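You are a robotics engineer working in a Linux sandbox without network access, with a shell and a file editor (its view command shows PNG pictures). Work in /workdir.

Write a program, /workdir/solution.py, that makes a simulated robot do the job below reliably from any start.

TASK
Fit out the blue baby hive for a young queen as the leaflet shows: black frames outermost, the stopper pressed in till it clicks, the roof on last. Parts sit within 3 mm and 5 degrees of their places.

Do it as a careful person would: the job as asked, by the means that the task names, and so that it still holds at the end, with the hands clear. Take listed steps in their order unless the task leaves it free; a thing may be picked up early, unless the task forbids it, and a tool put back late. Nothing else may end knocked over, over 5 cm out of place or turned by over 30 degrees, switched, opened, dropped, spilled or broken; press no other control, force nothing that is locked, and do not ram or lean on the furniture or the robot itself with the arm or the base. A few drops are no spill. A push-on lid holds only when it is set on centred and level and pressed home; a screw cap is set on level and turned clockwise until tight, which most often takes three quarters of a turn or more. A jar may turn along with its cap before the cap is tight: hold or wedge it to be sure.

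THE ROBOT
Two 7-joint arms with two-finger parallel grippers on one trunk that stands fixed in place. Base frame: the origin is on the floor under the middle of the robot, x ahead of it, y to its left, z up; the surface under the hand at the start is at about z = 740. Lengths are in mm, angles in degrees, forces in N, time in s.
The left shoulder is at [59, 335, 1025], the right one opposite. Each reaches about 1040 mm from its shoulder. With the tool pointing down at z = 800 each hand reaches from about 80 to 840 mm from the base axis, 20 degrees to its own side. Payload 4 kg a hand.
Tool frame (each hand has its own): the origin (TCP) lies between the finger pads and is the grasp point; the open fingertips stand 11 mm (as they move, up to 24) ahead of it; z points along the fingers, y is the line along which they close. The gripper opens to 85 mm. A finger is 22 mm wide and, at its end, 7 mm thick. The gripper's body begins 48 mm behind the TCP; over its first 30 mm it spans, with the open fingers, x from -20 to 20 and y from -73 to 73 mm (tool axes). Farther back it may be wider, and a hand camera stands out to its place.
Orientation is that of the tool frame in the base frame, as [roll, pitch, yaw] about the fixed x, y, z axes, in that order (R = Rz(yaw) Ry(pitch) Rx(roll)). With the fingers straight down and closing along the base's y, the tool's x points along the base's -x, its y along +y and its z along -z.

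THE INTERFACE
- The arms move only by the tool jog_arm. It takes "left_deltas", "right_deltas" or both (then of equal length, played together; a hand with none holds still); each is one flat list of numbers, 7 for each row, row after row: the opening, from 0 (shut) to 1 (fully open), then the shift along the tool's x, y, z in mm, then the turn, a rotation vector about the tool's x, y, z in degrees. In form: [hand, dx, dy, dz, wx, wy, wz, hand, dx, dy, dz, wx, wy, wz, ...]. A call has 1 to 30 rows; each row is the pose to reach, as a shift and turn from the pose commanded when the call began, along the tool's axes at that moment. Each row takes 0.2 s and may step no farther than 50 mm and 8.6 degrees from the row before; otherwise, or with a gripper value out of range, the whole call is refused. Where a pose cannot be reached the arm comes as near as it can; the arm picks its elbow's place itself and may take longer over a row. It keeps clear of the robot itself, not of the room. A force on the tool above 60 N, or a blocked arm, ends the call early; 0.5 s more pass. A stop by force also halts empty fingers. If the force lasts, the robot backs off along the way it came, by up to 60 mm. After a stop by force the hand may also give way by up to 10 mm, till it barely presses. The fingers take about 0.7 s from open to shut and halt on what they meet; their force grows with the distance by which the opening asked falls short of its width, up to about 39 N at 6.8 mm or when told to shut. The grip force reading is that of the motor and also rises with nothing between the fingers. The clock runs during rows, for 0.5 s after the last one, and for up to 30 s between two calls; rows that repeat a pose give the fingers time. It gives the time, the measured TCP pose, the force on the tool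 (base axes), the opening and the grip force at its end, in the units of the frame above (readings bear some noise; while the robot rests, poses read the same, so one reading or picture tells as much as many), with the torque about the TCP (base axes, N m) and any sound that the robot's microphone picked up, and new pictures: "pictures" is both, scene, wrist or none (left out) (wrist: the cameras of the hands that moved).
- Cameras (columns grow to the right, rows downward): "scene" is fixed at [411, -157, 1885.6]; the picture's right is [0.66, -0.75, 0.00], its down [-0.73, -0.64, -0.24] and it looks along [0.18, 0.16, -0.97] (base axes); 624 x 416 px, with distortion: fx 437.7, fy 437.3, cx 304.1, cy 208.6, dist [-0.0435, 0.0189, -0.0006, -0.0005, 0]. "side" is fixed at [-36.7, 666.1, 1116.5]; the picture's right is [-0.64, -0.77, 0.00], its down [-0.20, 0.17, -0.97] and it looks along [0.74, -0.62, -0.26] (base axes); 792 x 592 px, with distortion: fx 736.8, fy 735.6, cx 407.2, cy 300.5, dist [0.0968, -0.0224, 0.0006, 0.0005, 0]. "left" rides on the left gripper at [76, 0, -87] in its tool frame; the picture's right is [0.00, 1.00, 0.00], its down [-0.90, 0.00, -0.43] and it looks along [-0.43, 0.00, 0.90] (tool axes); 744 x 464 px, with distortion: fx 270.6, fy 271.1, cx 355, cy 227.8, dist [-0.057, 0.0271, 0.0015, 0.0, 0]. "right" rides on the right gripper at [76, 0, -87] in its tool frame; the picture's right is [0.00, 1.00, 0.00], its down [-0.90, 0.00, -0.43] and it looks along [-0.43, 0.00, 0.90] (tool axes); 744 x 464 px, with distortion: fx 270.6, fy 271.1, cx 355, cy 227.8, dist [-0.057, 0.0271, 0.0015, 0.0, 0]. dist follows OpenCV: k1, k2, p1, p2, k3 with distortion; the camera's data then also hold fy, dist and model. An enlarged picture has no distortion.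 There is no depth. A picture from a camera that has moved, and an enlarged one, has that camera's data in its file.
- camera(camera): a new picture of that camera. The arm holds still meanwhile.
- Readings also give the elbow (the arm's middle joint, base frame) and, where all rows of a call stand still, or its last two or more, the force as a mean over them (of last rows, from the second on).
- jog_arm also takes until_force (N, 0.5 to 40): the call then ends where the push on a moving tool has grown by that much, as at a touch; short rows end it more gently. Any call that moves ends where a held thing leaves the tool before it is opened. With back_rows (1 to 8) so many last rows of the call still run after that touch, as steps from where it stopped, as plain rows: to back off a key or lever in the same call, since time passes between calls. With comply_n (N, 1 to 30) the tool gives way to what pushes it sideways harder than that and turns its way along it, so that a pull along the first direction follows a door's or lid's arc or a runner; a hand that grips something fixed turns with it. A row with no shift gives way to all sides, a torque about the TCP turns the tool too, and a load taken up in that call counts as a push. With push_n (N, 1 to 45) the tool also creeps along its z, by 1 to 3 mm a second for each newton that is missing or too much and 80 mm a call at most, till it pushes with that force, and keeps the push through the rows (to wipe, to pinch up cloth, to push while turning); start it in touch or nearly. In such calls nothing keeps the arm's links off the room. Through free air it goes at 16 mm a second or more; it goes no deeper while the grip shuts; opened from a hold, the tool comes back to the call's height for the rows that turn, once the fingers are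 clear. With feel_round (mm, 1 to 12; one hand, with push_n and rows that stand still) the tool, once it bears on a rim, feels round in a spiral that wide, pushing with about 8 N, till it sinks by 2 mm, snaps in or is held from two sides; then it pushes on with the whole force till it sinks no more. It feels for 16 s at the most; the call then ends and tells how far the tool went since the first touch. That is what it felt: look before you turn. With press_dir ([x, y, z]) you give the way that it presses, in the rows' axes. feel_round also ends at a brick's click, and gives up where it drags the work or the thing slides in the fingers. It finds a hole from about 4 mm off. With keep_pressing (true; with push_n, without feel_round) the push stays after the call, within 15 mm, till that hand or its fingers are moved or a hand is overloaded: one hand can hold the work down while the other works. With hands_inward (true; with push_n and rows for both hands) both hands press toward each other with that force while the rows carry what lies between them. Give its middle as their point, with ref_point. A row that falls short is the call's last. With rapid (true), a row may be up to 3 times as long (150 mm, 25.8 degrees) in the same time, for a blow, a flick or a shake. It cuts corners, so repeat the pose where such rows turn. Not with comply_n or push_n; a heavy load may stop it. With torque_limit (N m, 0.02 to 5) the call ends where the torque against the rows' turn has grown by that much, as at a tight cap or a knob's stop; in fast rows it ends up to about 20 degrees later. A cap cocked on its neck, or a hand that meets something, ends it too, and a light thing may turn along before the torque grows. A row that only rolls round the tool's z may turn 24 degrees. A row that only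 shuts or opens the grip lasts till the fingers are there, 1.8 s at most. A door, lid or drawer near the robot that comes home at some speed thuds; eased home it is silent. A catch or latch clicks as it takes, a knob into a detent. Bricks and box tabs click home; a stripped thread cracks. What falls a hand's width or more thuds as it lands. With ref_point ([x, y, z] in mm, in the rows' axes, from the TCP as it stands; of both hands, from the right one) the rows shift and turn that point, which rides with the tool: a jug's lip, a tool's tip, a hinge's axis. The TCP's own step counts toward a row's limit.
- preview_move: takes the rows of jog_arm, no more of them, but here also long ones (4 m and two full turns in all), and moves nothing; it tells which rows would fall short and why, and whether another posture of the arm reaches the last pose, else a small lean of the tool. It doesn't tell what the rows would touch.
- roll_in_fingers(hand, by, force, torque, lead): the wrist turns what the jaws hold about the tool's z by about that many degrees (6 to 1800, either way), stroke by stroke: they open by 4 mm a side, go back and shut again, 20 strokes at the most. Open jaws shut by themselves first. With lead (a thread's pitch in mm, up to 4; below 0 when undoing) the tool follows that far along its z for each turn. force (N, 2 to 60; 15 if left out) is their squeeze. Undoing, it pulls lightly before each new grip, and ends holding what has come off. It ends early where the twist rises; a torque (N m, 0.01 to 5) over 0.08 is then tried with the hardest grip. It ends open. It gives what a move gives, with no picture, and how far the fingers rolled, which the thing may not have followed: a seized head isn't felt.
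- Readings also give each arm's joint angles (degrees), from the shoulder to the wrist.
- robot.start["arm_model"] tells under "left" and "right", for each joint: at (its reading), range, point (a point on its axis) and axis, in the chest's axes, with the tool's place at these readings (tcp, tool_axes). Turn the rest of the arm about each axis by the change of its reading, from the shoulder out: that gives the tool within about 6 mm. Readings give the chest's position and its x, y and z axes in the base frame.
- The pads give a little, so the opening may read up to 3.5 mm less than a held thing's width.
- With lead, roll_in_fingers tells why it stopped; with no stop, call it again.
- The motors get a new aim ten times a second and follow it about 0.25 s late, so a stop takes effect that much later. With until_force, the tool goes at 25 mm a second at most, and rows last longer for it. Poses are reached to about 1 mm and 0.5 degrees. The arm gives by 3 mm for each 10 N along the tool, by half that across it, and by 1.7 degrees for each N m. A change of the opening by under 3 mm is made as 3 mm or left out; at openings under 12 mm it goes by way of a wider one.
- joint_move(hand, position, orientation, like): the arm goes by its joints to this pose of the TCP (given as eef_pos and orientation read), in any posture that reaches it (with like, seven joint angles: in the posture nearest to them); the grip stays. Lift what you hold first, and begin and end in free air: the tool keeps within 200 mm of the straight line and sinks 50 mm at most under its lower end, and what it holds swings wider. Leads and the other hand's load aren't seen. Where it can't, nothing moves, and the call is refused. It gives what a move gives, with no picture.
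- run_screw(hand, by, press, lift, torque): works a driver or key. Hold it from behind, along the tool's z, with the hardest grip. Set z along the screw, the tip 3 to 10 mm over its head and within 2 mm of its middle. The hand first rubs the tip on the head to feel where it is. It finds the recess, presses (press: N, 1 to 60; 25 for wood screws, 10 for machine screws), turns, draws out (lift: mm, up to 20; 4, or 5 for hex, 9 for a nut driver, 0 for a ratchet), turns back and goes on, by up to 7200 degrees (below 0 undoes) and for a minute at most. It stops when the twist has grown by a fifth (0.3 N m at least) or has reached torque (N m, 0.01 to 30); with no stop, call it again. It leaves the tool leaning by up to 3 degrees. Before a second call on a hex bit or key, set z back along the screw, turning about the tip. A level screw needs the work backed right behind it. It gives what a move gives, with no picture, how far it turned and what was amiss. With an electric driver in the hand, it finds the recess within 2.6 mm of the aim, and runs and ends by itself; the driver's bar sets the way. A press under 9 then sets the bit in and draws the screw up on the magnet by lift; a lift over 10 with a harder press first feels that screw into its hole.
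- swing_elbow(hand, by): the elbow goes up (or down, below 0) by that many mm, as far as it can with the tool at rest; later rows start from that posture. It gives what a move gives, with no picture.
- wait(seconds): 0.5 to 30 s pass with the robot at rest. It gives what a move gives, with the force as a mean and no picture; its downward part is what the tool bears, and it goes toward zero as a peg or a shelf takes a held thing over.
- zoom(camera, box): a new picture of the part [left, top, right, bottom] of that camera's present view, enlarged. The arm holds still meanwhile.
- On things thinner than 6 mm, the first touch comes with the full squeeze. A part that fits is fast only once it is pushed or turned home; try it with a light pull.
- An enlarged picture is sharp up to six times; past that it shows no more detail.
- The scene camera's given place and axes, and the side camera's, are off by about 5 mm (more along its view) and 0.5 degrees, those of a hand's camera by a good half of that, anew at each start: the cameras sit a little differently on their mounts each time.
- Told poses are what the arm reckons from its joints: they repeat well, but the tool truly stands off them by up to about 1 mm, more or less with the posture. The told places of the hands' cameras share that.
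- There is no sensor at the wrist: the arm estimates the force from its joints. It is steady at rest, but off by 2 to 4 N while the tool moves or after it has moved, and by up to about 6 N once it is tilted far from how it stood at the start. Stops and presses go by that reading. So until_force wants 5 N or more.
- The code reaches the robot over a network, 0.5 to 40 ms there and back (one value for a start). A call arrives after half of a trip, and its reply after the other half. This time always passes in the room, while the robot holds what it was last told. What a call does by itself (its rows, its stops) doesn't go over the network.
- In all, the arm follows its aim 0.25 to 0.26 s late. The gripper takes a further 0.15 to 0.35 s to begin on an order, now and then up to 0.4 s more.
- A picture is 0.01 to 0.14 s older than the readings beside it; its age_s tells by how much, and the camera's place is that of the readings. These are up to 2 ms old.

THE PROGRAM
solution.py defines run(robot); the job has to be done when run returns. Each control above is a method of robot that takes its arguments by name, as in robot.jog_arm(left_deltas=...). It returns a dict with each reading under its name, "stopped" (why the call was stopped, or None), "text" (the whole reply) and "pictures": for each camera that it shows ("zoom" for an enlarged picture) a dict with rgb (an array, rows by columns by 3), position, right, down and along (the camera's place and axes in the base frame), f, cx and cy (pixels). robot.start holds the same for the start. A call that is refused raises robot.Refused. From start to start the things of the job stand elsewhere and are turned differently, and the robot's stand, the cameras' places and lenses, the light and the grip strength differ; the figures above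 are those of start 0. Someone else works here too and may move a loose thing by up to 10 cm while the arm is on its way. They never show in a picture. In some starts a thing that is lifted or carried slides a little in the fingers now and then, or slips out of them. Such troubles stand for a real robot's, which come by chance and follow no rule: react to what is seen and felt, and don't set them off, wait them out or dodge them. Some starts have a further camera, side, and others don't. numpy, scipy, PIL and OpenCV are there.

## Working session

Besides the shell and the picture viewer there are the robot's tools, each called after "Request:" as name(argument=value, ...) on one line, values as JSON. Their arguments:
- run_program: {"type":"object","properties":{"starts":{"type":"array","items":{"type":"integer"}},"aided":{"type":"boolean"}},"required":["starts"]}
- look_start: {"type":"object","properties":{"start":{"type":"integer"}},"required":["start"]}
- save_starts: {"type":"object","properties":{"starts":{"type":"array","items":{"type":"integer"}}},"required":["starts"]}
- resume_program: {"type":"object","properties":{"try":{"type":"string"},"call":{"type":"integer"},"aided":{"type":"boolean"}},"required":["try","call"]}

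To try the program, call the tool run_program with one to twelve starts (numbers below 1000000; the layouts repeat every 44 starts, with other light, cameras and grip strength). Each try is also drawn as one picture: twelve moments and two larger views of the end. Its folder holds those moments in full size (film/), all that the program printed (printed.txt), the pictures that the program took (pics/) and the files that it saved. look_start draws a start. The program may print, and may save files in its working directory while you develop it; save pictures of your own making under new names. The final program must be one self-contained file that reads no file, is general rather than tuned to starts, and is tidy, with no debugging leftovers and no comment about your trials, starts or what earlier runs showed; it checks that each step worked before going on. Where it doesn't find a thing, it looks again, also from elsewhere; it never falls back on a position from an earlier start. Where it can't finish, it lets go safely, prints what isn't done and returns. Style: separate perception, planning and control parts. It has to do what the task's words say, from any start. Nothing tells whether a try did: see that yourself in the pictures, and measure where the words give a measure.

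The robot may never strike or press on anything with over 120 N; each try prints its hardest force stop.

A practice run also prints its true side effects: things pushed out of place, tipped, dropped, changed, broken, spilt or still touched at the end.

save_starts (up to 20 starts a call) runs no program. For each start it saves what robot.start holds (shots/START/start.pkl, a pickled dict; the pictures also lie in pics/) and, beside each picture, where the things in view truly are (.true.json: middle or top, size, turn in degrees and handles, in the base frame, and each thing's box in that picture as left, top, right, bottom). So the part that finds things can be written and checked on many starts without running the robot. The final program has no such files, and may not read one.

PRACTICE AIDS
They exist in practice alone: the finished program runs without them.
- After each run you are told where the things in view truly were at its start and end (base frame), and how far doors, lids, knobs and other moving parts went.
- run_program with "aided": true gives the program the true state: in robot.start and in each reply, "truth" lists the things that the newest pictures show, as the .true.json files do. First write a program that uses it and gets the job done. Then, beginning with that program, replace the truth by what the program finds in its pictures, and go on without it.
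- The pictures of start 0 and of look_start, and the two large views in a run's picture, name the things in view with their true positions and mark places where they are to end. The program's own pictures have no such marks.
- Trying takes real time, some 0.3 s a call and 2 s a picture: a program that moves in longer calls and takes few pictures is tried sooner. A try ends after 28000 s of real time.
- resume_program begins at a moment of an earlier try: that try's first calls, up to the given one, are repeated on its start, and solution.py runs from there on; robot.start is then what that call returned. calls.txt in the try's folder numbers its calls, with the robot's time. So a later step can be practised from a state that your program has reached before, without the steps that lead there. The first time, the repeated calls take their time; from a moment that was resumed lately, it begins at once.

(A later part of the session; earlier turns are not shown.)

```bash
cd /workdir; cat src/a_geom.py src/b_shape.py src/c_kit.py
```

```text
"""Fits out the baby hive in the order of its leaflet.

Every part is found and measured by fitting its shape to the pictures of the
hand cameras. One hand works while the other watches from the side.
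"""
from collections import defaultdict
from dataclasses import astuple, dataclass, replace
from functools import lru_cache
from itertools import islice, product

import cv2
import numpy as np
from scipy.ndimage import gaussian_filter
from scipy.optimize import least_squares
from scipy.spatial import ConvexHull, cKDTree
from scipy.spatial.transform import Rotation

# ======================================================================
# Geometry (mm and degrees; poses are 4 x 4 matrices)
# ======================================================================

UP = np.array([0.0, 0.0, 1.0])


def pose(rotation=None, position=(0.0, 0.0, 0.0)):
    matrix = np.eye(4)
    if rotation is not None:
        matrix[:3, :3] = rotation
    matrix[:3, 3] = position
    return matrix


def shift(x=0.0, y=0.0, z=0.0):
    return pose(None, (x, y, z))


def turn(axis, degrees):
    return pose(Rotation.from_euler(axis, degrees, degrees=True).as_matrix())


def upright(x, y, z, yaw):
    return shift(x, y, z) @ turn("z", yaw)


def inv(matrix):
    return pose(matrix[:3, :3].T, -matrix[:3, :3].T @ matrix[:3, 3])


def nearest_rotation(matrix):
    left, _, right = np.linalg.svd(matrix)
    return left @ right


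def apply(matrix, points):
    return np.asarray(points, float) @ matrix[:3, :3].T + matrix[:3, 3]


def from_twist(twist):
    """Pose from a shift and a rotation vector."""
    return pose(Rotation.from_rotvec(twist[3:], degrees=True).as_matrix(), twist[:3])


def to_twist(matrix):
    return np.r_[matrix[:3, 3], Rotation.from_matrix(matrix[:3, :3]).as_rotvec(degrees=True)]


def gap(first, second):
    """Distance and angle between two poses."""
    twist = to_twist(inv(first) @ second)
    return np.linalg.norm(twist[:3]), np.linalg.norm(twist[3:])


def yaw_of(matrix):
    return np.degrees(np.arctan2(matrix[1, 0], matrix[0, 0]))


def lean_of(matrix):
    return np.degrees(np.arccos(np.clip(matrix[2, 2], -1.0, 1.0)))


def wrap(degrees, period=360.0):
    return (degrees + period / 2) % period - period / 2


def unit(vectors):
    return vectors / np.maximum(np.linalg.norm(vectors, axis=-1, keepdims=True), 1e-9)


# ======================================================================
# Shapes: unions of convex solids
# ======================================================================

@dataclass
class Solid:
    corners: np.ndarray
    colour: str = ""


def block(xs, ys, zs, colour="", bevel=0.0):
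    """A box, with all its edges bevelled on request."""
    corners = np.array(list(product(xs, ys, zs)), float)
    if bevel:
        inward = np.sign(corners.mean(0) - corners) * bevel
        corners = np.concatenate([corners + inward * (1 - axis) for axis in np.eye(3)])
    return Solid(corners, colour)


def stack(levels, colour=""):
    """The hull of level rectangles, each given as (xs, ys, z)."""
    corners = [(x, y, z) for xs, ys, z in levels for x in xs for y in ys]
    return Solid(np.array(corners, float), colour)


def ring(radius, z, x=0.0, sides=32):
    angles = np.arange(sides) * 2 * np.pi / sides
    return np.c_[x + radius * np.cos(angles), radius * np.sin(angles), np.full(sides, z)]


def turned(profile, colour=""):
    """A round solid from pairs of radius and height."""
    return Solid(np.concatenate([ring(radius, z) for radius, z in profile]), colour)


def both(half):
    return (-half, half)


def mirrored(side, *values):
    return tuple(side * value for value in values)


class Shape:
    """Solids, with points sampled along their edges and on their faces."""

    def __init__(self, solids, lines=(), spacing=3.0):
        self.solids = solids
        self.hulls = [ConvexHull(solid.corners) for solid in solids]
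        planes = [np.unique(hull.equations.round(5), axis=0) for hull in self.hulls]
        self.first_plane = np.cumsum([0] + [len(group) for group in planes[:-1]])
        self.planes = np.concatenate(planes).astype(np.float32)
        self.corners = np.concatenate([solid.corners for solid in solids])
        self.low, self.high = self.corners.min(0), self.corners.max(0)
        self.centre = (self.low + self.high) / 2
        self.radius = np.linalg.norm(self.high - self.centre)
        self.box = np.array(list(product(*zip(self.low, self.high))))
        self.spacing = spacing
        self._sample_edges(lines)
        self._sample_faces()

    def distance(self, points):
        """Distance of points from the shape: negative inside, too small off corners."""
        heights = np.asarray(points, np.float32) @ self.planes[:, :3].T + self.planes[:, 3]
        return np.maximum.reduceat(heights, self.first_plane, axis=1).min(1)

    def hides(self, points, eye, skin=0.15):
        """Which of the points the shape hides from the eye."""
        return self.front(points, eye, skin) > 0

    def front(self, points, eye, skin=0.15):
        """How far along the way from each point to the eye the shape ends; 0 if it isn't on it."""
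        rays = eye - points
        share = np.clip(((self.centre - points) * rays).sum(1) / (rays * rays).sum(1), 0, 1)
        near = np.linalg.norm(points + share[:, None] * rays - self.centre, axis=1) < self.radius
        fronts = np.zeros(len(points))
        if near.any():
            normals, offsets = self.planes[:, :3], self.planes[:, 3] + np.float32(skin)
            start = points[near].astype(np.float32) @ normals.T + offsets
            end = normals @ eye.astype(np.float32) + offsets
            with np.errstate(divide="ignore", invalid="ignore"):
                crossing = start / (start - end)
            enter = np.where(start > 0, np.where(end > 0, 2, crossing), 0)
            leave = np.where((end > 0) & (start <= 0), crossing, 1)
            enter = np.maximum.reduceat(enter, self.first_plane, axis=1)
            leave = np.minimum.reduceat(leave, self.first_plane, axis=1)
            fronts[near] = np.where(enter < leave, leave, 0).max(1)
        return fronts

    def _along(self, first, second):
        count = max(1, round(np.linalg.norm(second - first) / self.spacing))
        return first + ((np.arange(count) + 0.5) / count)[:, None] * (second - first)

    def _sample_edges(self, lines):
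        rows, colours = [], []
        for solid, hull in zip(self.solids, self.hulls):
            for face, neighbours in enumerate(hull.neighbors):
                for corner, other in enumerate(neighbours):
                    normals = hull.equations[[face, other], :3]
                    if other < face or normals[0] @ normals[1] > 0.9995:
                        continue
                    first, second = solid.corners[np.delete(hull.simplices[face], corner)]
                    for point in self._along(first, second):
                        rows.append((point, unit(second - first), *normals))
                        colours.append(solid.colour)
        points, _, first, second = np.array(rows).transpose(1, 0, 2)
        cosine = (first * second).sum(1, keepdims=True)
        into_first, into_second = unit(cosine * first - second), unit(cosine * second - first)
        first_covered, second_covered, buried = (
            self.distance(points + 0.3 * way) < 0
            for way in (first + into_first, second + into_second, first + second))
        convex = ~(first_covered | second_covered | buried)
        concave = buried & (first_covered ^ second_covered)
        kept = np.flatnonzero(convex | concave)
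        rows, colours = [rows[i] for i in kept], [colours[i] for i in kept]
        concave = list(concave[kept])
        for line in lines:
            for first, second in zip(line[:-1], line[1:]):
                for point in self._along(first, second):
                    rows.append((point, unit(second - first), UP, UP))
                    colours.append("")
                    concave.append(True)
        self.edge, self.tangent, self.first, self.second = np.array(rows).transpose(1, 0, 2)
        self.edge_colour, self.concave = np.array(colours), np.array(concave)
        self.drawn = np.arange(len(rows)) >= len(kept)
        self.sharp = (self.first * self.second).sum(1) < 0.85

    def _sample_faces(self, count=400):
        triangles = np.concatenate([s.corners[h.simplices] for s, h in zip(self.solids, self.hulls)])
        normals = np.concatenate([hull.equations[:, :3] for hull in self.hulls])
        colours = np.repeat([s.colour for s in self.solids], [len(h.simplices) for h in self.hulls])
        sides = triangles[:, 1:] - triangles[:, :1]
        areas = np.linalg.norm(np.cross(sides[:, 0], sides[:, 1]), axis=1)
        random = np.random.default_rng(0)
        picks = random.choice(len(areas), count, p=areas / areas.sum())
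        points = (random.dirichlet(np.ones(3), count)[:, :, None] * triangles[picks]).sum(1)
        free = self.distance(points + 0.3 * normals[picks]) > 0
        self.face, self.face_colour = points[free], colours[picks][free]
        self.face_normal = normals[picks][free]
        self.core = self.face - 1.5 * self.face_normal


# ======================================================================
# The kit and the gripper. Each part's origin is the middle of its foot;
# the hive's x runs to the right along its front wall, its y to the back.
# ======================================================================

TABLE_Z = 740.0
BOARD_THICKNESS = 8.0
RIM_Z = 115.0
NOTCH_X = (-95.0, -59.0, -23.0, 13.0, 49.0)
GUIDE_X = 59.0
FEED_HOLE_X = 94.0
RACK_X = (-100.0, -50.0, 0.0, 50.0, 100.0)
RACK_Y = 78.0


def hive_shape():
    solids = [block(both(116), both(53), (0, 10))]
    gaps = [-116.0] + [x + half for x in NOTCH_X for half in both(9.7)] + [65.0]
    posts = ((65.0, 71.7), (76.7, 83.5))
    for side in (-1, 1):
        rail = mirrored(side, 46, 53)
        solids += [block(both(126), mirrored(side, 53, 63), (0, RIM_Z), "blue"),
                   block(mirrored(side, 116, 126), both(53), (0, RIM_Z), "blue"),
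                   block((-116, 65), rail, (83, 96.2)),
                   block((83.5, 116), mirrored(side, 45, 53), (10, 60))]
        teeth = [(xs, 96.2, 103) for xs in zip(gaps[::2], gaps[1::2])]
        for (left, right), foot, top in teeth + [(xs, 10, 104) for xs in posts]:
            solids.append(stack([((left, right), rail, foot), ((left, right), rail, 99),
                                 ((left + 2, right - 2), rail, top)]))
    for x in both(GUIDE_X):
        solids.append(block((x - 27, x + 27), (-71.6, -63), (0, 12)))
        for side in (-1, 1):
            solids += [block((x + side * 21, x + side * 27), (-71.6, -63), (12, 41.5)),
                       block((x + side * 16, x + side * 21), (-71.6, -68), (12, 39.5))]
    solids.append(block((-GUIDE_X - 27, -GUIDE_X + 27), (-85, -71.6), (0, 11), "yellow"))
    return Shape(solids, spacing=4.0)


def comb_board_shape():
    solids = [block(both(140), both(145), (0, BOARD_THICKNESS), "black", bevel=1.5)]
    for side in (-1, 1):
        rail = (RACK_Y + side * 46, RACK_Y + side * 54)
        solids.append(block(both(130), rail, (81, 93.5), "wood"))
        solids += [block(mirrored(end, 122, 130), rail, (8, 81), "wood") for end in (-1, 1)]
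        solids.append(block((-45 + side * 2.5, -45 + side * 8.5), (-120, -40), (8, 28), "wood"))
        solids += [block((5, 51), (y + side * 2.5, y + side * 8.5), (8, 26), "wood")
                   for y in (-34, -104)]
    return Shape(solids, spacing=4.0)


def frame_shape(colour, sheet):
    foot = [(both(6), both(40), 0), (both(9), both(43), 2.2), (both(9), both(43), 7.5)]
    return Shape([block(both(9), both(52), (74.4, 85), colour),
                  block(both(9), (-43, -36), (7.5, 74.4), colour),
                  block(both(9), (36, 43), (7.5, 74.4), colour),
                  stack(foot, colour),
                  block(both(sheet), both(36), (7.5, 74.4))])


def excluder_shape():
    foot = [(both(1.5), both(48), 0), (both(2), both(52), 4), (both(2), both(52), 12)]
    solids = [stack(foot), block(both(2), both(52), (80, 96), "white"),
              block(both(2), both(52), (12, 80))]
    window = ((-40, 12), (-40, 80), (40, 80), (40, 12), (-40, 12))
    return Shape(solids, lines=[np.array([(x, y, z) for y, z in window], float) for x in both(2)])


def feeder_shape():
    solids = [block(both(12), both(41), (0, 3), "green"),
              block(both(12), both(3), (3, 70), "green"),
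              block(both(11.2), both(3), (70, 96), "green", bevel=0.6)]
    for side in (-1, 1):
        solids += [block(mirrored(side, 12, 15), both(44), (0, 70), "green"),
                   block(both(12), mirrored(side, 41, 44), (0, 70), "green")]
    return Shape(solids, spacing=2.5)


def fondant_shape():
    inner, outer = (both(9), both(16)), (both(10.5), both(17.5))
    levels = [(*inner, 0), (*outer, 1.5), (*outer, 70.5), (*inner, 72)]
    return Shape([stack(levels, "cream")], spacing=2.0)


def slide_shape(colour):
    plate = [(both(16), both(1.5), 0), (both(20), both(2), 4.5), (both(20), both(2), 54)]
    return Shape([stack(plate, colour), block(both(6), (-24, -1), (42, 54), colour, bevel=1.0)],
                 spacing=1.5)


def cover_shape():
    hole = ring(11.8, 6, FEED_HOLE_X)
    return Shape([block(both(115), both(52), (0, 6), "wood"),
                  turned([(8, 6), (8, 20.5), (6.5, 22)], "brown")],
                 lines=[np.r_[hole, hole[:1]]])


def roof_shape():
    solids = [block(both(136), both(73), (34, 40), "grey"),
              block(both(50), both(9), (39, 58), "brown", bevel=1.8)]
    for side in (-1, 1):
        solids += [block(both(135.6), mirrored(side, 64.6, 72.6), (0, 34), "grey"),
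                   block(mirrored(side, 127.6, 135.6), both(64.6), (0, 34), "grey")]
    return Shape(solids, spacing=4.0)


HIVE = hive_shape()
COMB_BOARD = comb_board_shape()
EXCLUDER = excluder_shape()
FEEDER = feeder_shape()
FONDANT = fondant_shape()
COMB_FRAME = frame_shape("wood", 6.3)
BLACK_FRAME = frame_shape("black", 1.0)
ENTRANCE_SLIDE = slide_shape("yellow")
VENT_SLIDE = slide_shape("red")
COVER = cover_shape()
STOPPER = Shape([turned([(10.5, 0), (11.6, 1.2), (11.6, 6)], "orange"),
                 turned([(16, 6), (16, 16.5), (14.5, 18)], "orange")], spacing=2.0)
ROOF = roof_shape()
TABLE = Shape([block((0, 600), both(600), (-2, 0), "wood")], spacing=5.0)

RACK = [(x, RACK_Y, 18.0) for x in RACK_X]
SLIDE_SLOTS = [(28.0, y, BOARD_THICKNESS) for y in (-34.0, -104.0)]
HOLDERS = {COMB_FRAME: RACK, BLACK_FRAME: RACK, EXCLUDER: [(-45.0, -80.0, BOARD_THICKNESS)],
           ENTRANCE_SLIDE: SLIDE_SLOTS, VENT_SLIDE: SLIDE_SLOTS}


def finger_reach(width):
    """How far the fingertips stand ahead of the TCP at an opening."""
    return 24.0 - 13.0 * (max(width - 10.0, 0.0) / 75.0) ** 2


@lru_cache(maxsize=None)
def gripper_shape(width):
    """The gripper and the wrist behind it, in the tool frame."""
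    pad, tip = width / 2, finger_reach(width)
    solids = [turned([(38, -72), (45, -150), (45, -330)]),
              block((60, 100), both(22), (-135, -104)),
              block((-55, -20), both(32), (-124, -87))]
    for side in (-1, 1):
        solids += [
            block(both(11), mirrored(side, pad, pad + 7), (tip - 37.5, tip)),
            block(both(7.5), mirrored(side, pad + 7, pad + 13.5), (tip - 40, tip - 6)),
            stack([(both(19.5), mirrored(side, pad + 1, pad + 14), tip - 38),
                   (both(19.5), mirrored(side, 5, 20), -78)]),
            stack([(both(14), mirrored(side, pad + 14, pad + 30), tip - 43),
                   (both(14), mirrored(side, pad + 14, pad + 34), tip - 51),
                   (both(14), mirrored(side, 40, 66 + width / 12), -60),
                   (both(14), mirrored(side, 25, 66 + width / 12), -80)])]
    return Shape(solids)


@dataclass(eq=False)
class Thing:
    """A shape at a pose. It looks the same when turned about its z by the symmetry."""
    name: str
    shape: Shape
    pose: np.ndarray = None
    symmetry: float = 360.0
    reversible: bool = False

    def points(self, local):
        return apply(self.pose, local)

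    def middle(self):
        return self.points(self.shape.centre)

    def box(self, margin=0.0):
        return self.points(self.shape.box + margin * np.sign(self.shape.box - self.shape.centre))

    def at(self, new_pose):
        return replace(self, pose=new_pose)

    def twins(self):
        """The moves within its own frame that leave it looking the same."""
        turns = [turn("z", angle) for angle in np.arange(0, 360, max(self.symmetry, 20))]
        flip = shift(z=self.shape.high[2]) @ turn("x", 180)
        return turns + [flip @ each for each in turns if self.reversible]

    def face(self, yaw):
        """Of its poses that look the same, takes the one nearest to a yaw."""
        rest = wrap(yaw - yaw_of(self.pose))
        self.pose = self.pose @ turn("z", rest - wrap(rest, self.symmetry))


def depth_of_points(points, shape, margin=25.0):
    """The least distance of points from a shape, up to the margin."""
    near = points[((points > shape.low - margin) & (points < shape.high + margin)).all(1)]
    return min(margin, shape.distance(near).min()) if len(near) else margin


def clearance(thing, others):
    """The least distance between a thing and others; negative where they overlap."""
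    least = 25.0
    for other in others:
        if other is not thing:
            into_other = inv(other.pose) @ thing.pose
            least = min(least, depth_of_points(apply(into_other, thing.shape.edge), other.shape),
                        depth_of_points(apply(inv(into_other), other.shape.edge), thing.shape))
    return least


def overlaps(thing, others):
    """Whether a good part of a thing lies within another one."""
    core = thing.points(thing.shape.core)
    return any((other.shape.distance(apply(inv(other.pose), core)) < 0).mean() > 0.2
               for other in others)


def lowest(thing):
    return thing.points(thing.shape.corners)[:, 2].min()


def headroom(thing, others):
    """The least distance of a thing from the table and from others."""
    return min(lowest(thing) - TABLE_Z, clearance(thing, others))


def resting(thing, others):
    """A thing's pose, lifted out of what it rests on as far as a measurement may be off."""
    lift = max(range(4), key=lambda z: min(headroom(thing.at(shift(z=z) @ thing.pose), others), -0.3) - z / 2)
    return shift(z=lift) @ thing.pose
```

```bash
cd /workdir; cat src/g_plan.py src/h_pick.py
```

```text
# ======================================================================
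# Planning
# ======================================================================

SHORTEST_STRETCH, LONGEST_STRETCH, FULL_STRETCH = 320.0, 715.0, 730.0
FULL_OPENING = 85.3
LIKED_POSTURE = (-45.0, 40.0, -70.0, 110.0, 85.0, 45.0, -75.0)
JOINT_MARGINS = np.array([13.0, 13.0, 13.0, 2.0, 13.0, 13.0, 13.0])
TRUNK_FRONT, TRUNK_TOP = 215.0, 815.0
EASY_LEAN = 65.0
HAND_ROOMS = (5.0, 3.0)
OVERHANG_DEPTH = 20.0


def tool_turn(heading, tilt):
    """A tool with its camera on top, the fingers leaning towards the heading by the tilt."""
    return turn("z", heading) @ turn("y", -tilt) @ turn("x", 180)


class Chain:
    """The kinematics of one arm."""

    def __init__(self, model, chest):
        self.rest, self.limits = np.array(model["at"]), np.array(model["range"])
        self.points = apply(chest, model["point"])
        self.axes = unit(np.array(model["axis"])) @ chest[:3, :3].T
        self.tool = chest @ pose(nearest_rotation(np.transpose(model["tool_axes"])), model["tcp"])
        self.shoulder, self.wrist = self.points[1], apply(inv(self.tool), self.points[5])

    def stretch(self, tool):
        """Distance from shoulder to wrist at a pose of the tool."""
        return np.linalg.norm(apply(tool, self.wrist) - self.shoulder)

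    def drawn_in(self, tool):
        """A pose moved level towards the shoulder, as far as it lies out of reach."""
        x, y, z = apply(tool, self.wrist) - self.shoulder
        excess = max(0.0, np.hypot(x, y) - np.sqrt(max(FULL_STRETCH ** 2 - z ** 2, 1.0)))
        return shift(*(-excess * unit(np.array([x, y])))) @ tool

    def forward(self, angles):
        turns = Rotation.from_rotvec(self.axes * (angles - self.rest)[:, None], degrees=True)
        link, points, axes = np.eye(4), [], []
        for rotation, point, axis in zip(turns.as_matrix(), self.points, self.axes):
            points.append(apply(link, point))
            axes.append(link[:3, :3] @ axis)
            link = link @ pose(rotation, point - rotation @ point)
        return link @ self.tool, np.array(points), np.array(axes)

    def solve(self, target):
        """Joint angles for a pose of the tool, near the liked ones and clear of their limits."""
        angles = np.array(LIKED_POSTURE)
        for count in range(80):
            tool, points, axes = self.forward(angles)
            error = np.r_[(target[:3, 3] - tool[:3, 3]) / 300,
                          Rotation.from_matrix(target[:3, :3] @ tool[:3, :3].T).as_rotvec()]
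            jacobian = np.r_[np.cross(axes, tool[:3, 3] - points).T / 300, axes.T]
            inverse = jacobian.T @ np.linalg.inv(jacobian @ jacobian.T + 1e-3 * np.eye(6))
            step = np.degrees(inverse @ error)
            if count < 60:
                step += 0.3 * (np.eye(7) - inverse @ jacobian) @ (LIKED_POSTURE - angles)
            step *= min(1.0, 15 / max(abs(step).max(), 1e-9))
            angles = np.clip(angles + step, self.limits[:, 0] + JOINT_MARGINS, self.limits[:, 1] - JOINT_MARGINS)
        return angles

    def reaches(self, target):
        x, _, z = apply(target, self.wrist)
        return (x > TRUNK_FRONT or z > TRUNK_TOP) and max(gap(self.forward(self.solve(target))[0], target)) < 2


@dataclass(frozen=True, eq=False)
class Grip:
    """A way to hold a part: the tool's pose in it, its width there, and how poor the hold is.

    A soft part must not be squeezed.
    """
    tool: np.ndarray
    width: float
    cost: float = 0.0
    soft: bool = False

    @property
    def approach_opening(self):
        return self.width + 14

    @property
    def release_opening(self):
        return max(self.width + 5, 13)

    @property
    def closings(self):
        """The openings to ask for, one after another, till the jaws hold."""
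        return self.width - np.arange(0.6, 4.5, 0.3) if self.soft else [0.0]

    def centred(self, hold):
        """A part's pose in the tool, squared up and centred as the jaws do it."""
        pinch = apply(self.tool, (0, 0, finger_reach(self.width) - 5))
        level = Rotation.from_rotvec(np.cross(hold[:3, :3] @ self.tool[:3, 1], (0, 1, 0))).as_matrix()
        rotation = level @ hold[:3, :3]
        return pose(rotation, apply(hold, pinch) * (1, 0, 1) - rotation @ pinch)

    def play(self, slide, swing):
        """The spread of a held part that may slide between the pads and swing about their line."""
        across = abs(self.tool[:3, 1])
        return np.r_[0.8 * across + slide * (1 - across), swing * across + 0.8 * (1 - across)]

    def twinned(self, twin):
        return replace(self, tool=twin @ self.tool)


def top_grips(corner, width, tilts=(40, 35, 45, 30, 50), heading=90.0, soft=False):
    """Grips from above with the pads' lowest corner at a point, the best tilt first."""
    from_corner = shift(11, 0, -finger_reach(width))
    return [Grip(shift(*corner) @ tool_turn(heading, tilt) @ from_corner, width, 0.5 * rank, soft)
            for rank, tilt in enumerate(tilts)]


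def face_grips(shape, axis, low, high, soft):
    """Grips, from all sides, on the two faces of a shape that lie at these places along an axis."""
    across, plane, width = np.eye(3)[axis], np.delete(np.eye(3), axis, axis=0), high - low
    ranges = [np.arange(first + 0.5, last, 1.5) for first, last in zip(plane @ shape.low, plane @ shape.high)]
    cells = np.array(list(product(*ranges))) @ plane

    def filled(*levels):
        return np.array([shape.distance(cells + level * across) < 0 for level in levels])

    blocked = filled(*(level for out in (0.6, 4, 8, 12) for level in (low - out, high + out))).any(0)
    faces, blocked = cells[filled(low + 0.3, high - 0.3).all(0) & ~blocked], cells[blocked]
    middle = (low + high) / 2 * across
    for angle in np.radians(np.arange(0, 360, 15) if len(faces) else []):
        ahead = (np.cos(angle), np.sin(angle)) @ plane
        rotation = np.c_[np.cross(across, ahead), across, ahead]
        (xs, _, zs), (blocked_xs, _, blocked_zs) = (faces @ rotation).T, (blocked @ rotation).T
        best = {}
        for x, depth in product(np.arange(xs.min() - 7, xs.max() + 7, 1.0), (10, 20)):
            under = abs(xs - x) < 11
            tip = min(zs[under].min(initial=1e3) + depth,
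                      blocked_zs[abs(blocked_xs - x) < 12.8].min(initial=1e3) - 2)
            under &= zs < tip
            if under.sum() < 16:
                continue
            lever = np.linalg.norm(faces[under].mean(0) + middle - shape.centre)
            cost = 600 / under.sum() + 0.1 * lever + 0.8 * abs(xs[under].mean() - x)
            key = round(x / 12), depth
            best[key] = min(best.get(key, (np.inf,)), (cost, x, tip))
        for (cost, x, tip), roll in product(set(best.values()), (0, 180)):
            tool = pose(rotation, middle) @ shift(x, 0, tip - finger_reach(width)) @ turn("z", roll)
            yield Grip(tool, width, cost, soft)


@lru_cache(maxsize=None)
def any_grips(shape, soft):
    """Grips on all pairs of opposite faces that fit between the jaws, the best first."""
    bodies = [solid.corners for solid in shape.solids] + [shape.corners]
    spans = {(axis, corners[:, axis].min(), corners[:, axis].max())
             for corners in bodies for axis in range(3) if np.ptp(corners[:, axis]) <= 72}
    grips = [grip for span in sorted(spans) for grip in face_grips(shape, *span, soft)]
    return sorted(grips, key=lambda grip: grip.cost)


@dataclass(eq=False)
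class Step:
    """One line of the leaflet, with the grips that can set the part in its place.

    Gates are offsets from the place at which the part is aligned on its way there.
    """
    part: Thing
    grips: list
    base: Thing
    place: np.ndarray
    gates: tuple

    def target(self, offset=(0.0, 0.0, 0.0)):
        return self.base.pose @ shift(*offset) @ self.place

    def within(self, tolerance):
        """Whether the part's middle is within so many mm and degrees of its place."""
        middle = shift(*self.part.shape.centre)
        return any(np.less(gap(self.target() @ middle, self.part.pose @ twin @ middle), tolerance).all()
                   for twin in self.part.twins())


def leaflet(scene):
    """The steps of the job, in their order."""
    def over(*heights):
        return tuple((0.0, 0.0, height) for height in heights)

    hive, black = scene.hive, scene.black_frames
    steps = [Step(scene.excluder, top_grips((0, 0, 80), 4), hive, shift(74.2, 0, 10), over(130, 111)),
             Step(scene.feeder, top_grips((-4, 0, 84), 6, (40, 45, 35, 50), 0), hive,
                  shift(99.5, 0, 10), ((-3, 0, 130), (-3, 0, 111), (-0.5, 0, 56)))]
    steps += [Step(fondant, top_grips((0, 0, 60), 21, soft=True), scene.feeder, shift(0, 22 * side, 3),
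                   ((-1, 3 * side, 127), (0, side, 73)))
              for fondant, side in zip(scene.fondants, (1, -1))]
    steps += [Step(frame, top_grips((0, 0, 74), 18), hive, shift(x, 0, 21.8), over(118, 24))
              for frame, x in zip([black[0], *scene.comb_frames, black[1]], NOTCH_X)]
    steps += [Step(slide, top_grips((0, -23, 37), 12, (40, 35, 45, 30, 50, 60)), hive,
                   shift(x, -65.4, 12), ((0, -12, 128), (0, -4, 41), (0, 0, 34)))
              for slide, x in zip((scene.entrance, scene.vent), both(GUIDE_X))]
    return steps + [
        Step(scene.cover, top_grips((0, 0, 7.5), 16, (35, 30, 40, 25, 45)), hive,
             shift(z=106.8), over(34, 14)),
        Step(scene.stopper, top_grips((0, 0, 8), 32, (30, 25, 35, 40, 45)), scene.cover,
             upright(FEED_HOLE_X, 0, 0.6, 35), over(34, 12)),
        Step(scene.roof, top_grips((0, 0, 41.5), 18, (10, 20, 30, 40, 50, 60), 180), hive,
             shift(z=103), over(37, 18))]


def gripper_at(tool, opening):
    return Thing("gripper", gripper_shape(round(opening)), tool)


def raised(chain, tool, carried, height):
    """The pose over a tool's at which the things that move with it are above a height."""
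    return chain.drawn_in(shift(z=max(0.0, height - min(map(lowest, carried)))) @ tool)


def release_height(tool, openings, obstacles, margin=1.2):
    """By how much a tool has to stay above a pose for its fingers to clear the obstacles."""
    for height in np.arange(0.0, 70.0):
        grippers = [gripper_at(shift(z=height) @ tool, opening) for opening in openings]
        if all(clearance(gripper, obstacles) >= margin for gripper in grippers):
            return height
    return 70.0


def strain(chain, tools, spare=0.0):
    """By how many mm the worst of some poses lies outside an arm's easy reach."""
    stretches = [chain.stretch(tool) for tool in tools]
    return max(0.0, spare + max(max(stretches) - LONGEST_STRETCH, SHORTEST_STRETCH - min(stretches)))


def easiest_grip(chain, grips, poses, obstacles):
    """The first grip that is clear at the first of a part's poses and reaches them all."""
    def cost(grip):
        tools = [part_pose @ grip.tool for part_pose in poses]
        room = clearance(gripper_at(tools[0], grip.approach_opening), obstacles)
        return strain(chain, tools) + 20 * max(0.0, 2.0 - room)

    return min(grips, key=cost)


def near_origin(hive, origin):
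    return bool(gap(hive.pose, origin)[0] < 45)


def plan_hive_pose(scene, steps, chains, origin):
    """The pose nearest to the hive's present one at which the arms reach all places.

    It stays near the hive's origin, clear of the other things and no farther back than it was.
    """
    hive, demands = scene.hive, []
    places = {step.part: step.place for step in leaflet(scene)}
    for step, chain in zip(steps, chains):
        place = places.get(step.base, np.eye(4)) @ shift(*step.gates[0]) @ step.place
        tools = [grip.tool for grip in step.grips]
        demands.append((chain, np.array([apply(place @ tool, chain.wrist) for tool in tools]),
                        np.array([chain.stretch(step.part.pose @ tool) for tool in tools])))

    def cost(trial):
        needs = [np.maximum(np.linalg.norm(apply(trial, wrists) - chain.shoulder, axis=1), picks).min()
                 for chain, wrists, picks in demands]
        distance, angle = gap(hive.pose, trial)
        return sum(max(0.0, need - LONGEST_STRETCH) for need in needs) + 0.03 * distance + 0.08 * angle

    fixed = [other for other in scene.others(hive) if clearance(hive, [other]) > -3]
    grasps = [gripper_at(step.part.pose @ step.grips[0].tool, step.grips[0].approach_opening)
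              for step in steps]
    spaces = [(things, min(room, clearance(hive, things))) for things, room in ((fixed, 15), (grasps, 8))]
    back = max(hive.at(origin).box()[:, 0].max(), hive.box()[:, 0].max()) + 3
    offsets = [(x, y) for x, y in product(range(-40, 41, 8), repeat=2) if np.hypot(x, y) <= 40]
    trials = [shift(x, y) @ origin @ turn("z", yaw) for x, y in offsets for yaw in range(-21, 22, 3)]
    for trial in sorted([hive.pose] * near_origin(hive, origin) + trials, key=cost):
        moved = hive.at(trial)
        if moved.box()[:, 0].max() <= back and all(clearance(moved, things) >= room - 0.5
                                                   for things, room in spaces):
            return trial
    return hive.pose if near_origin(hive, origin) else origin


def nearest_hive_pose(scene):
    """The pose nearest to the robot to which the hive can be slid for a while."""
    hive, others = scene.hive, scene.others(scene.hive)
    room = min(clearance(hive, others) - 1, 8)
    for ahead, aside in product(range(-110, 0, 10), (0, -15, 15, -30, 30)):
        halfway, moved = (hive.at(shift(share * ahead, share * aside) @ hive.pose) for share in (0.5, 1))
        on_table = apply(inv(scene.table.pose), moved.box())[:, 0].min() > 0
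        if on_table and min(clearance(halfway, others), clearance(moved, others)) > room:
            return moved.pose
    return hive.pose


SKEWS = [turn("x", roll) @ turn("z", yaw) for roll, yaw in product((0, -15, 15), (0, -18, 18, -36, 36))]


@dataclass(eq=False)
class Pick:
    """How an arm takes up a part that is turned by a twin.

    The hand may stand askew, for the jaws square the part up. It comes down to the entry
    and leaves by the exit; both are shifts from the grip.
    """
    chain: Chain
    twin: np.ndarray
    grip: Grip
    skew: int = 0
    opening: float = None
    entry: np.ndarray = None
    exit: np.ndarray = None

    def tool(self, part_pose):
        pinch = shift(z=finger_reach(self.grip.width) - 5)
        return part_pose @ self.twin @ self.grip.tool @ pinch @ SKEWS[self.skew] @ inv(pinch)


class Surroundings:
    """What a hand has to keep clear of round a part; all of it ends below a height."""

    def __init__(self, part, things, table, height):
        self.things = sorted(things, key=lambda thing: np.linalg.norm(thing.middle() - part.middle()))
        self.height = height
        mat = np.clip(lowest(part) - TABLE_Z, 0, BOARD_THICKNESS)
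        self.into_table = inv(shift(z=mat) @ table.pose)

    def _over_table(self, points):
        inside, _, height = apply(self.into_table, points).T
        return height[inside > -6].min(initial=25.0) + 0.5

    def hits(self, hand):
        """A quick test by the hand's corners alone."""
        corners = hand.points(hand.shape.corners)
        return self._over_table(corners) < 0.3 or any(
            depth_of_points(apply(inv(thing.pose), corners), thing.shape, 0.3) < 0.3 for thing in self.things)

    def room(self, thing, *more):
        points = thing.points(np.r_[thing.shape.corners, thing.shape.edge])
        return min(self._over_table(points), clearance(thing, [*self.things, *more]))

    def passes(self, thing, places, least, *more):
        """Whether a thing keeps more than the least room as it is shifted along straight legs."""
        for start, end in zip(places, places[1:]):
            steps = int(np.ceil(np.linalg.norm(end - start) / 10))
            for place in np.linspace(start, end, steps + 1)[1:]:
                if self.room(thing.at(shift(*(place - places[0])) @ thing.pose), *more) <= least:
                    return False
        return True


def hands_fit(held, grip, room):
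    """Whether one hand can come for a grip, and the other then draw back from the held one."""
    giver, taker = (gripper_at(each.tool, each.approach_opening) for each in (held, grip))
    return held.tool[:3, 2] @ grip.tool[:3, 2] < 0.82 - room / 25 and all(
        clearance(one.at(one.pose @ shift(z=-back)), [other]) > room
        for back in (0, 12, 30) for one, other in ((giver, taker), (taker, giver)))


def meeting_pose(left_tool, right_tool, middle, height):
    """A part's pose before the chest at which both hands reach their tools in it with ease."""
    wanted = [(0.6, -0.7, -0.35), (0.6, 0.7, -0.35), UP]
    given = [left_tool[:3, 2], right_tool[:3, 2], left_tool[:3, 0]]
    rotation = Rotation.align_vectors(wanted, given, weights=(1, 1, 0.02))[0].as_matrix()
    return pose(rotation, (600, 0, height) - rotation @ middle)


class Fetching:
    """Plans how a step's part gets into a hand that can set it in its place.

    The hands pass the part between them if it does not lie so that one of them can take
    it by one of the step's own grips. The first chain is that of the usual hand.
    """

    def __init__(self, step, chains):
        self.step, self.part, self.chains = step, step.part, chains
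        self.soft = step.grips[0].soft
        self.failed = []
        self.passing_costs = {}

    def other(self, chain):
        return self.chains[chain is self.chains[0]]

    def placing_cost(self, chain, grip):
        """How hard it is for an arm to set the part in its place by one of the step's grips."""
        tools = [self.step.target(offset) @ grip.tool for offset in (self.step.gates[0], (0, 0, 0))]
        excess = strain(chain, tools)
        usual = chain is self.chains[0]
        return grip.cost + excess + 12 * (not usual) if excess < (40 if usual else 12) else np.inf

    def free(self, grip):
        """Whether the open hand can come straight along its fingers for a grip."""
        hand = gripper_at(grip.tool, grip.approach_opening)
        return all(clearance(hand.at(grip.tool @ shift(z=-back)), [self.part.at(np.eye(4))]) > 0.8
                   for back in (0, 15, 35))

    def last_pass(self, taker, held, room):
        """The best twin and grip of the step's own by which an arm can take the part over."""
        costs = {grip: self.placing_cost(taker, grip) for grip in self.step.grips}
        options = product(sorted((grip for grip in costs if costs[grip] < np.inf), key=costs.get),
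                          self.part.twins())
        return next((Pick(taker, twin, grip) for grip, twin in options
                     if hands_fit(held, grip.twinned(twin), room)), None)

    def next_pass(self, giver, held, room):
        """How the other arm takes the part over: for good, or to pass it back. None if it can't."""
        taker = self.other(giver)
        last = self.last_pass(taker, held, room)
        if last or min(self.placing_cost(giver, grip) for grip in self.step.grips) == np.inf:
            return last
        options = sorted(any_grips(self.part.shape, self.soft),
                         key=lambda grip: grip.cost + 12 * held.tool[:3, 2] @ grip.tool[:3, 2])
        return next((Pick(taker, np.eye(4), grip) for grip in options[:400] if hands_fit(held, grip, room)
                     and self.free(grip) and self.last_pass(giver, grip, room)), None)

    def passing_cost(self, chain, grip):
        """What it costs to get from a grip to one of the step's own."""
        if (chain, grip) not in self.passing_costs:
            following = self.next_pass(chain, grip, HAND_ROOMS[0])
            self.passing_costs[chain, grip] = 15 * (following.grip not in self.step.grips) if following else np.inf
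        return self.passing_costs[chain, grip]

    def _options(self, own, skews):
        """Picks by the step's own grips or by any others, each with the least that it costs."""
        part, step = self.part, self.step
        twins = part.twins() if own or part.symmetry < 90 else [np.eye(4)]
        grips = step.grips if own else any_grips(part.shape, self.soft)
        for twin, grip, chain in product(twins, grips, self.chains):
            if (part.pose @ twin @ grip.tool)[2, 2] > 0.1:
                continue
            if own:
                base = self.placing_cost(chain, grip) + gap(part.pose @ twin, step.target())[1] / 30
            else:
                base = 40 + grip.cost + 3 * (chain is self.chains[0])
            for skew in skews:
                pick = Pick(chain, twin, grip, skew)
                tool = pick.tool(part.pose)
                if SHORTEST_STRETCH - 30 < chain.stretch(tool) < FULL_STRETCH + 3:
                    lean = 180 - lean_of(tool)
                    awkward = max(0.0, lean - 50) / 2 + (0 if own else lean / 10 + 3 * (tool[0, 0] < 0))
                    askew = lean_of(SKEWS[skew]) + abs(yaw_of(SKEWS[skew])) * 2 / 3
                    yield base + strain(chain, [tool]) + awkward + askew, pick

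    def _route(self, pick, around):
        """Sets a pick's opening, entry and exit; returns what its lack of room costs."""
        grip, part, tool = pick.grip, self.part, pick.tool(self.part.pose)
        shut = gripper_at(tool, grip.width)
        if around.hits(shut) or around.room(shut) < 0.3:
            return np.inf
        low = 180 - lean_of(tool) > EASY_LEAN
        if low and not pick.chain.reaches(tool):
            return np.inf

        def way(things, asides, least, *more):
            for aside in asides:
                corner = shift(*aside) @ tool
                moved = [thing.at(shift(*aside) @ thing.pose) for thing in things]
                places = [each[:3, 3] for each in (tool, corner, raised(pick.chain, corner, moved, around.height))]
                reached = pick.chain.reaches(corner) if low else pick.chain.stretch(corner) < FULL_STRETCH + 3
                if reached and all(around.passes(thing, places, bound, *more) for thing, bound in zip(things, least)):
                    return shift(*aside)
            return None

        def crowding(opening):
            hand = gripper_at(tool, opening)
            room, slack = around.room(hand), clearance(hand, [part]) if pick.skew else (opening - grip.width) / 2
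            return 6 * max(0.0, 3.0 - room) + 3 * max(0.0, 5.0 - slack) if min(room, slack - 1.5) > 0.3 else np.inf

        extras = (14, 8, 22, 32) if pick.skew else (14, 8)
        pick.opening = min((min(grip.width + extra, FULL_OPENING) for extra in extras), key=crowding)
        cost, wide = crowding(pick.opening), gripper_at(tool, pick.opening)
        backwards = [-back * tool[:3, 2] for back in (0, 30, 80)]
        pick.entry = way([wide], backwards, [min(around.room(wide), 1.0) - 0.3], part) if cost < np.inf else None
        if pick.entry is None:
            return np.inf
        sideways = [apply(turn("z", angle), (length, 0, 6)) for length in (15, 45) for angle in range(0, 360, 45)]
        pick.exit = way([part, shut], backwards + sideways, [min(around.room(part), 0.0) - 1.5, 0.0])
        if pick.exit is None:
            pick.exit, cost = pick.entry, cost + 25
        return cost + 15 * sum(np.less(gap(tool, earlier), (12, 25)).all() for earlier in self.failed)

    def pick(self, around):
        """The best way to take up the part, or None."""
        best, least = None, np.inf
        for own, skews in product((True, False), ([0], range(1, len(SKEWS)))):
            if least < 40 * (not own) + 12 * (0 not in skews) + 5:
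                continue
            for cost, pick in sorted(self._options(own, skews), key=lambda option: option[0]):
                if cost >= least - 2:
                    break
                cost += self._route(pick, around)
                if cost < least and not own:
                    cost += self.passing_cost(pick.chain, pick.grip)
                if cost < least:
                    best, least = pick, cost
        return best


def needs_edge(fetching):
    """Whether a part lies so flat that no hand could take it up even from a bare table."""
    part = fetching.part
    alone = part.at(shift(*((620, 0, TABLE_Z) - np.r_[part.middle()[:2], lowest(part)])) @ part.pose)
    bare = Surroundings(alone, [], Scene().table, TABLE_Z + RIM_Z)
    return Fetching(replace(fetching.step, part=alone), fetching.chains).pick(bare) is None


def drag_ways(part, around, to_edge):
    """Clear shifts that take a part into the open or part way over the table's edge, the best first."""
    middle, least = part.middle(), min(around.room(part), 0.0) - 1.5
    edges = np.concatenate([thing.points(thing.shape.edge) for thing in around.things])
    walls = cKDTree(edges[edges[:, 2] > lowest(part) + 12, :2])
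    depth = apply(around.into_table, middle)[0]
    depths = np.r_[np.arange(OVERHANG_DEPTH if to_edge else 60, depth, 15), depth]
    ways = np.array([(goal - depth, aside, 0) for goal in depths for aside in range(-150, 151, 15)])
    costs = ((0.9 if to_edge else 0.3) * ways[:, 0] + 0.1 * np.linalg.norm(ways, axis=1)
             - np.minimum(walls.query((middle + ways @ around.into_table[:3, :3])[:, :2])[0], 110))
    for way in ways[np.argsort(costs)] @ around.into_table[:3, :3]:
        if np.linalg.norm(way) > 12 and around.passes(part, [middle, middle + way], least):
            yield way


def plan_drag(fetching, around):
    """An arm, the pose at which its shut fingers press on a part, and the way to drag it; or None."""
    part, chains = fetching.part, fetching.chains
    shape, above = part.shape, apply(inv(part.pose), part.middle() + 1e4 * UP)
    level = shape.face_normal @ part.pose[2, :3] > 0.75
    spots = part.points(shape.face[level & ~shape.hides(shape.face, above)])
    spots = spots[np.argsort(np.linalg.norm((spots - part.points(shape.face.mean(0)))[:, :2], axis=1))]
    presses = []
    for spot, heading in product(np.r_[spots[:2], spots[4:60:8]], sorted(range(-90, 91, 15), key=abs)):
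        for grip in top_grips(spot, 0, (30, 40, 20, 50, 10, 0), heading):
            hand = gripper_at(shift(z=2) @ grip.tool, 0)
            if not around.hits(hand) and around.room(hand, part) > 0.5:
                presses.append(hand)
    for way in islice(drag_ways(part, around, needs_edge(fetching)), 40):
        for hand, chain in product(presses, chains):
            tools, start = [hand.pose, shift(*way) @ hand.pose], hand.pose[:3, 3]
            top = raised(chain, hand.pose, [hand], around.height)[:3, 3]
            if (strain(chain, tools) < 8 and not around.hits(hand.at(tools[1]))
                    and all(around.passes(hand, [start, end], 0.5) for end in (start + way, top))):
                return chain, shift(z=-2) @ hand.pose, way
    return None
```

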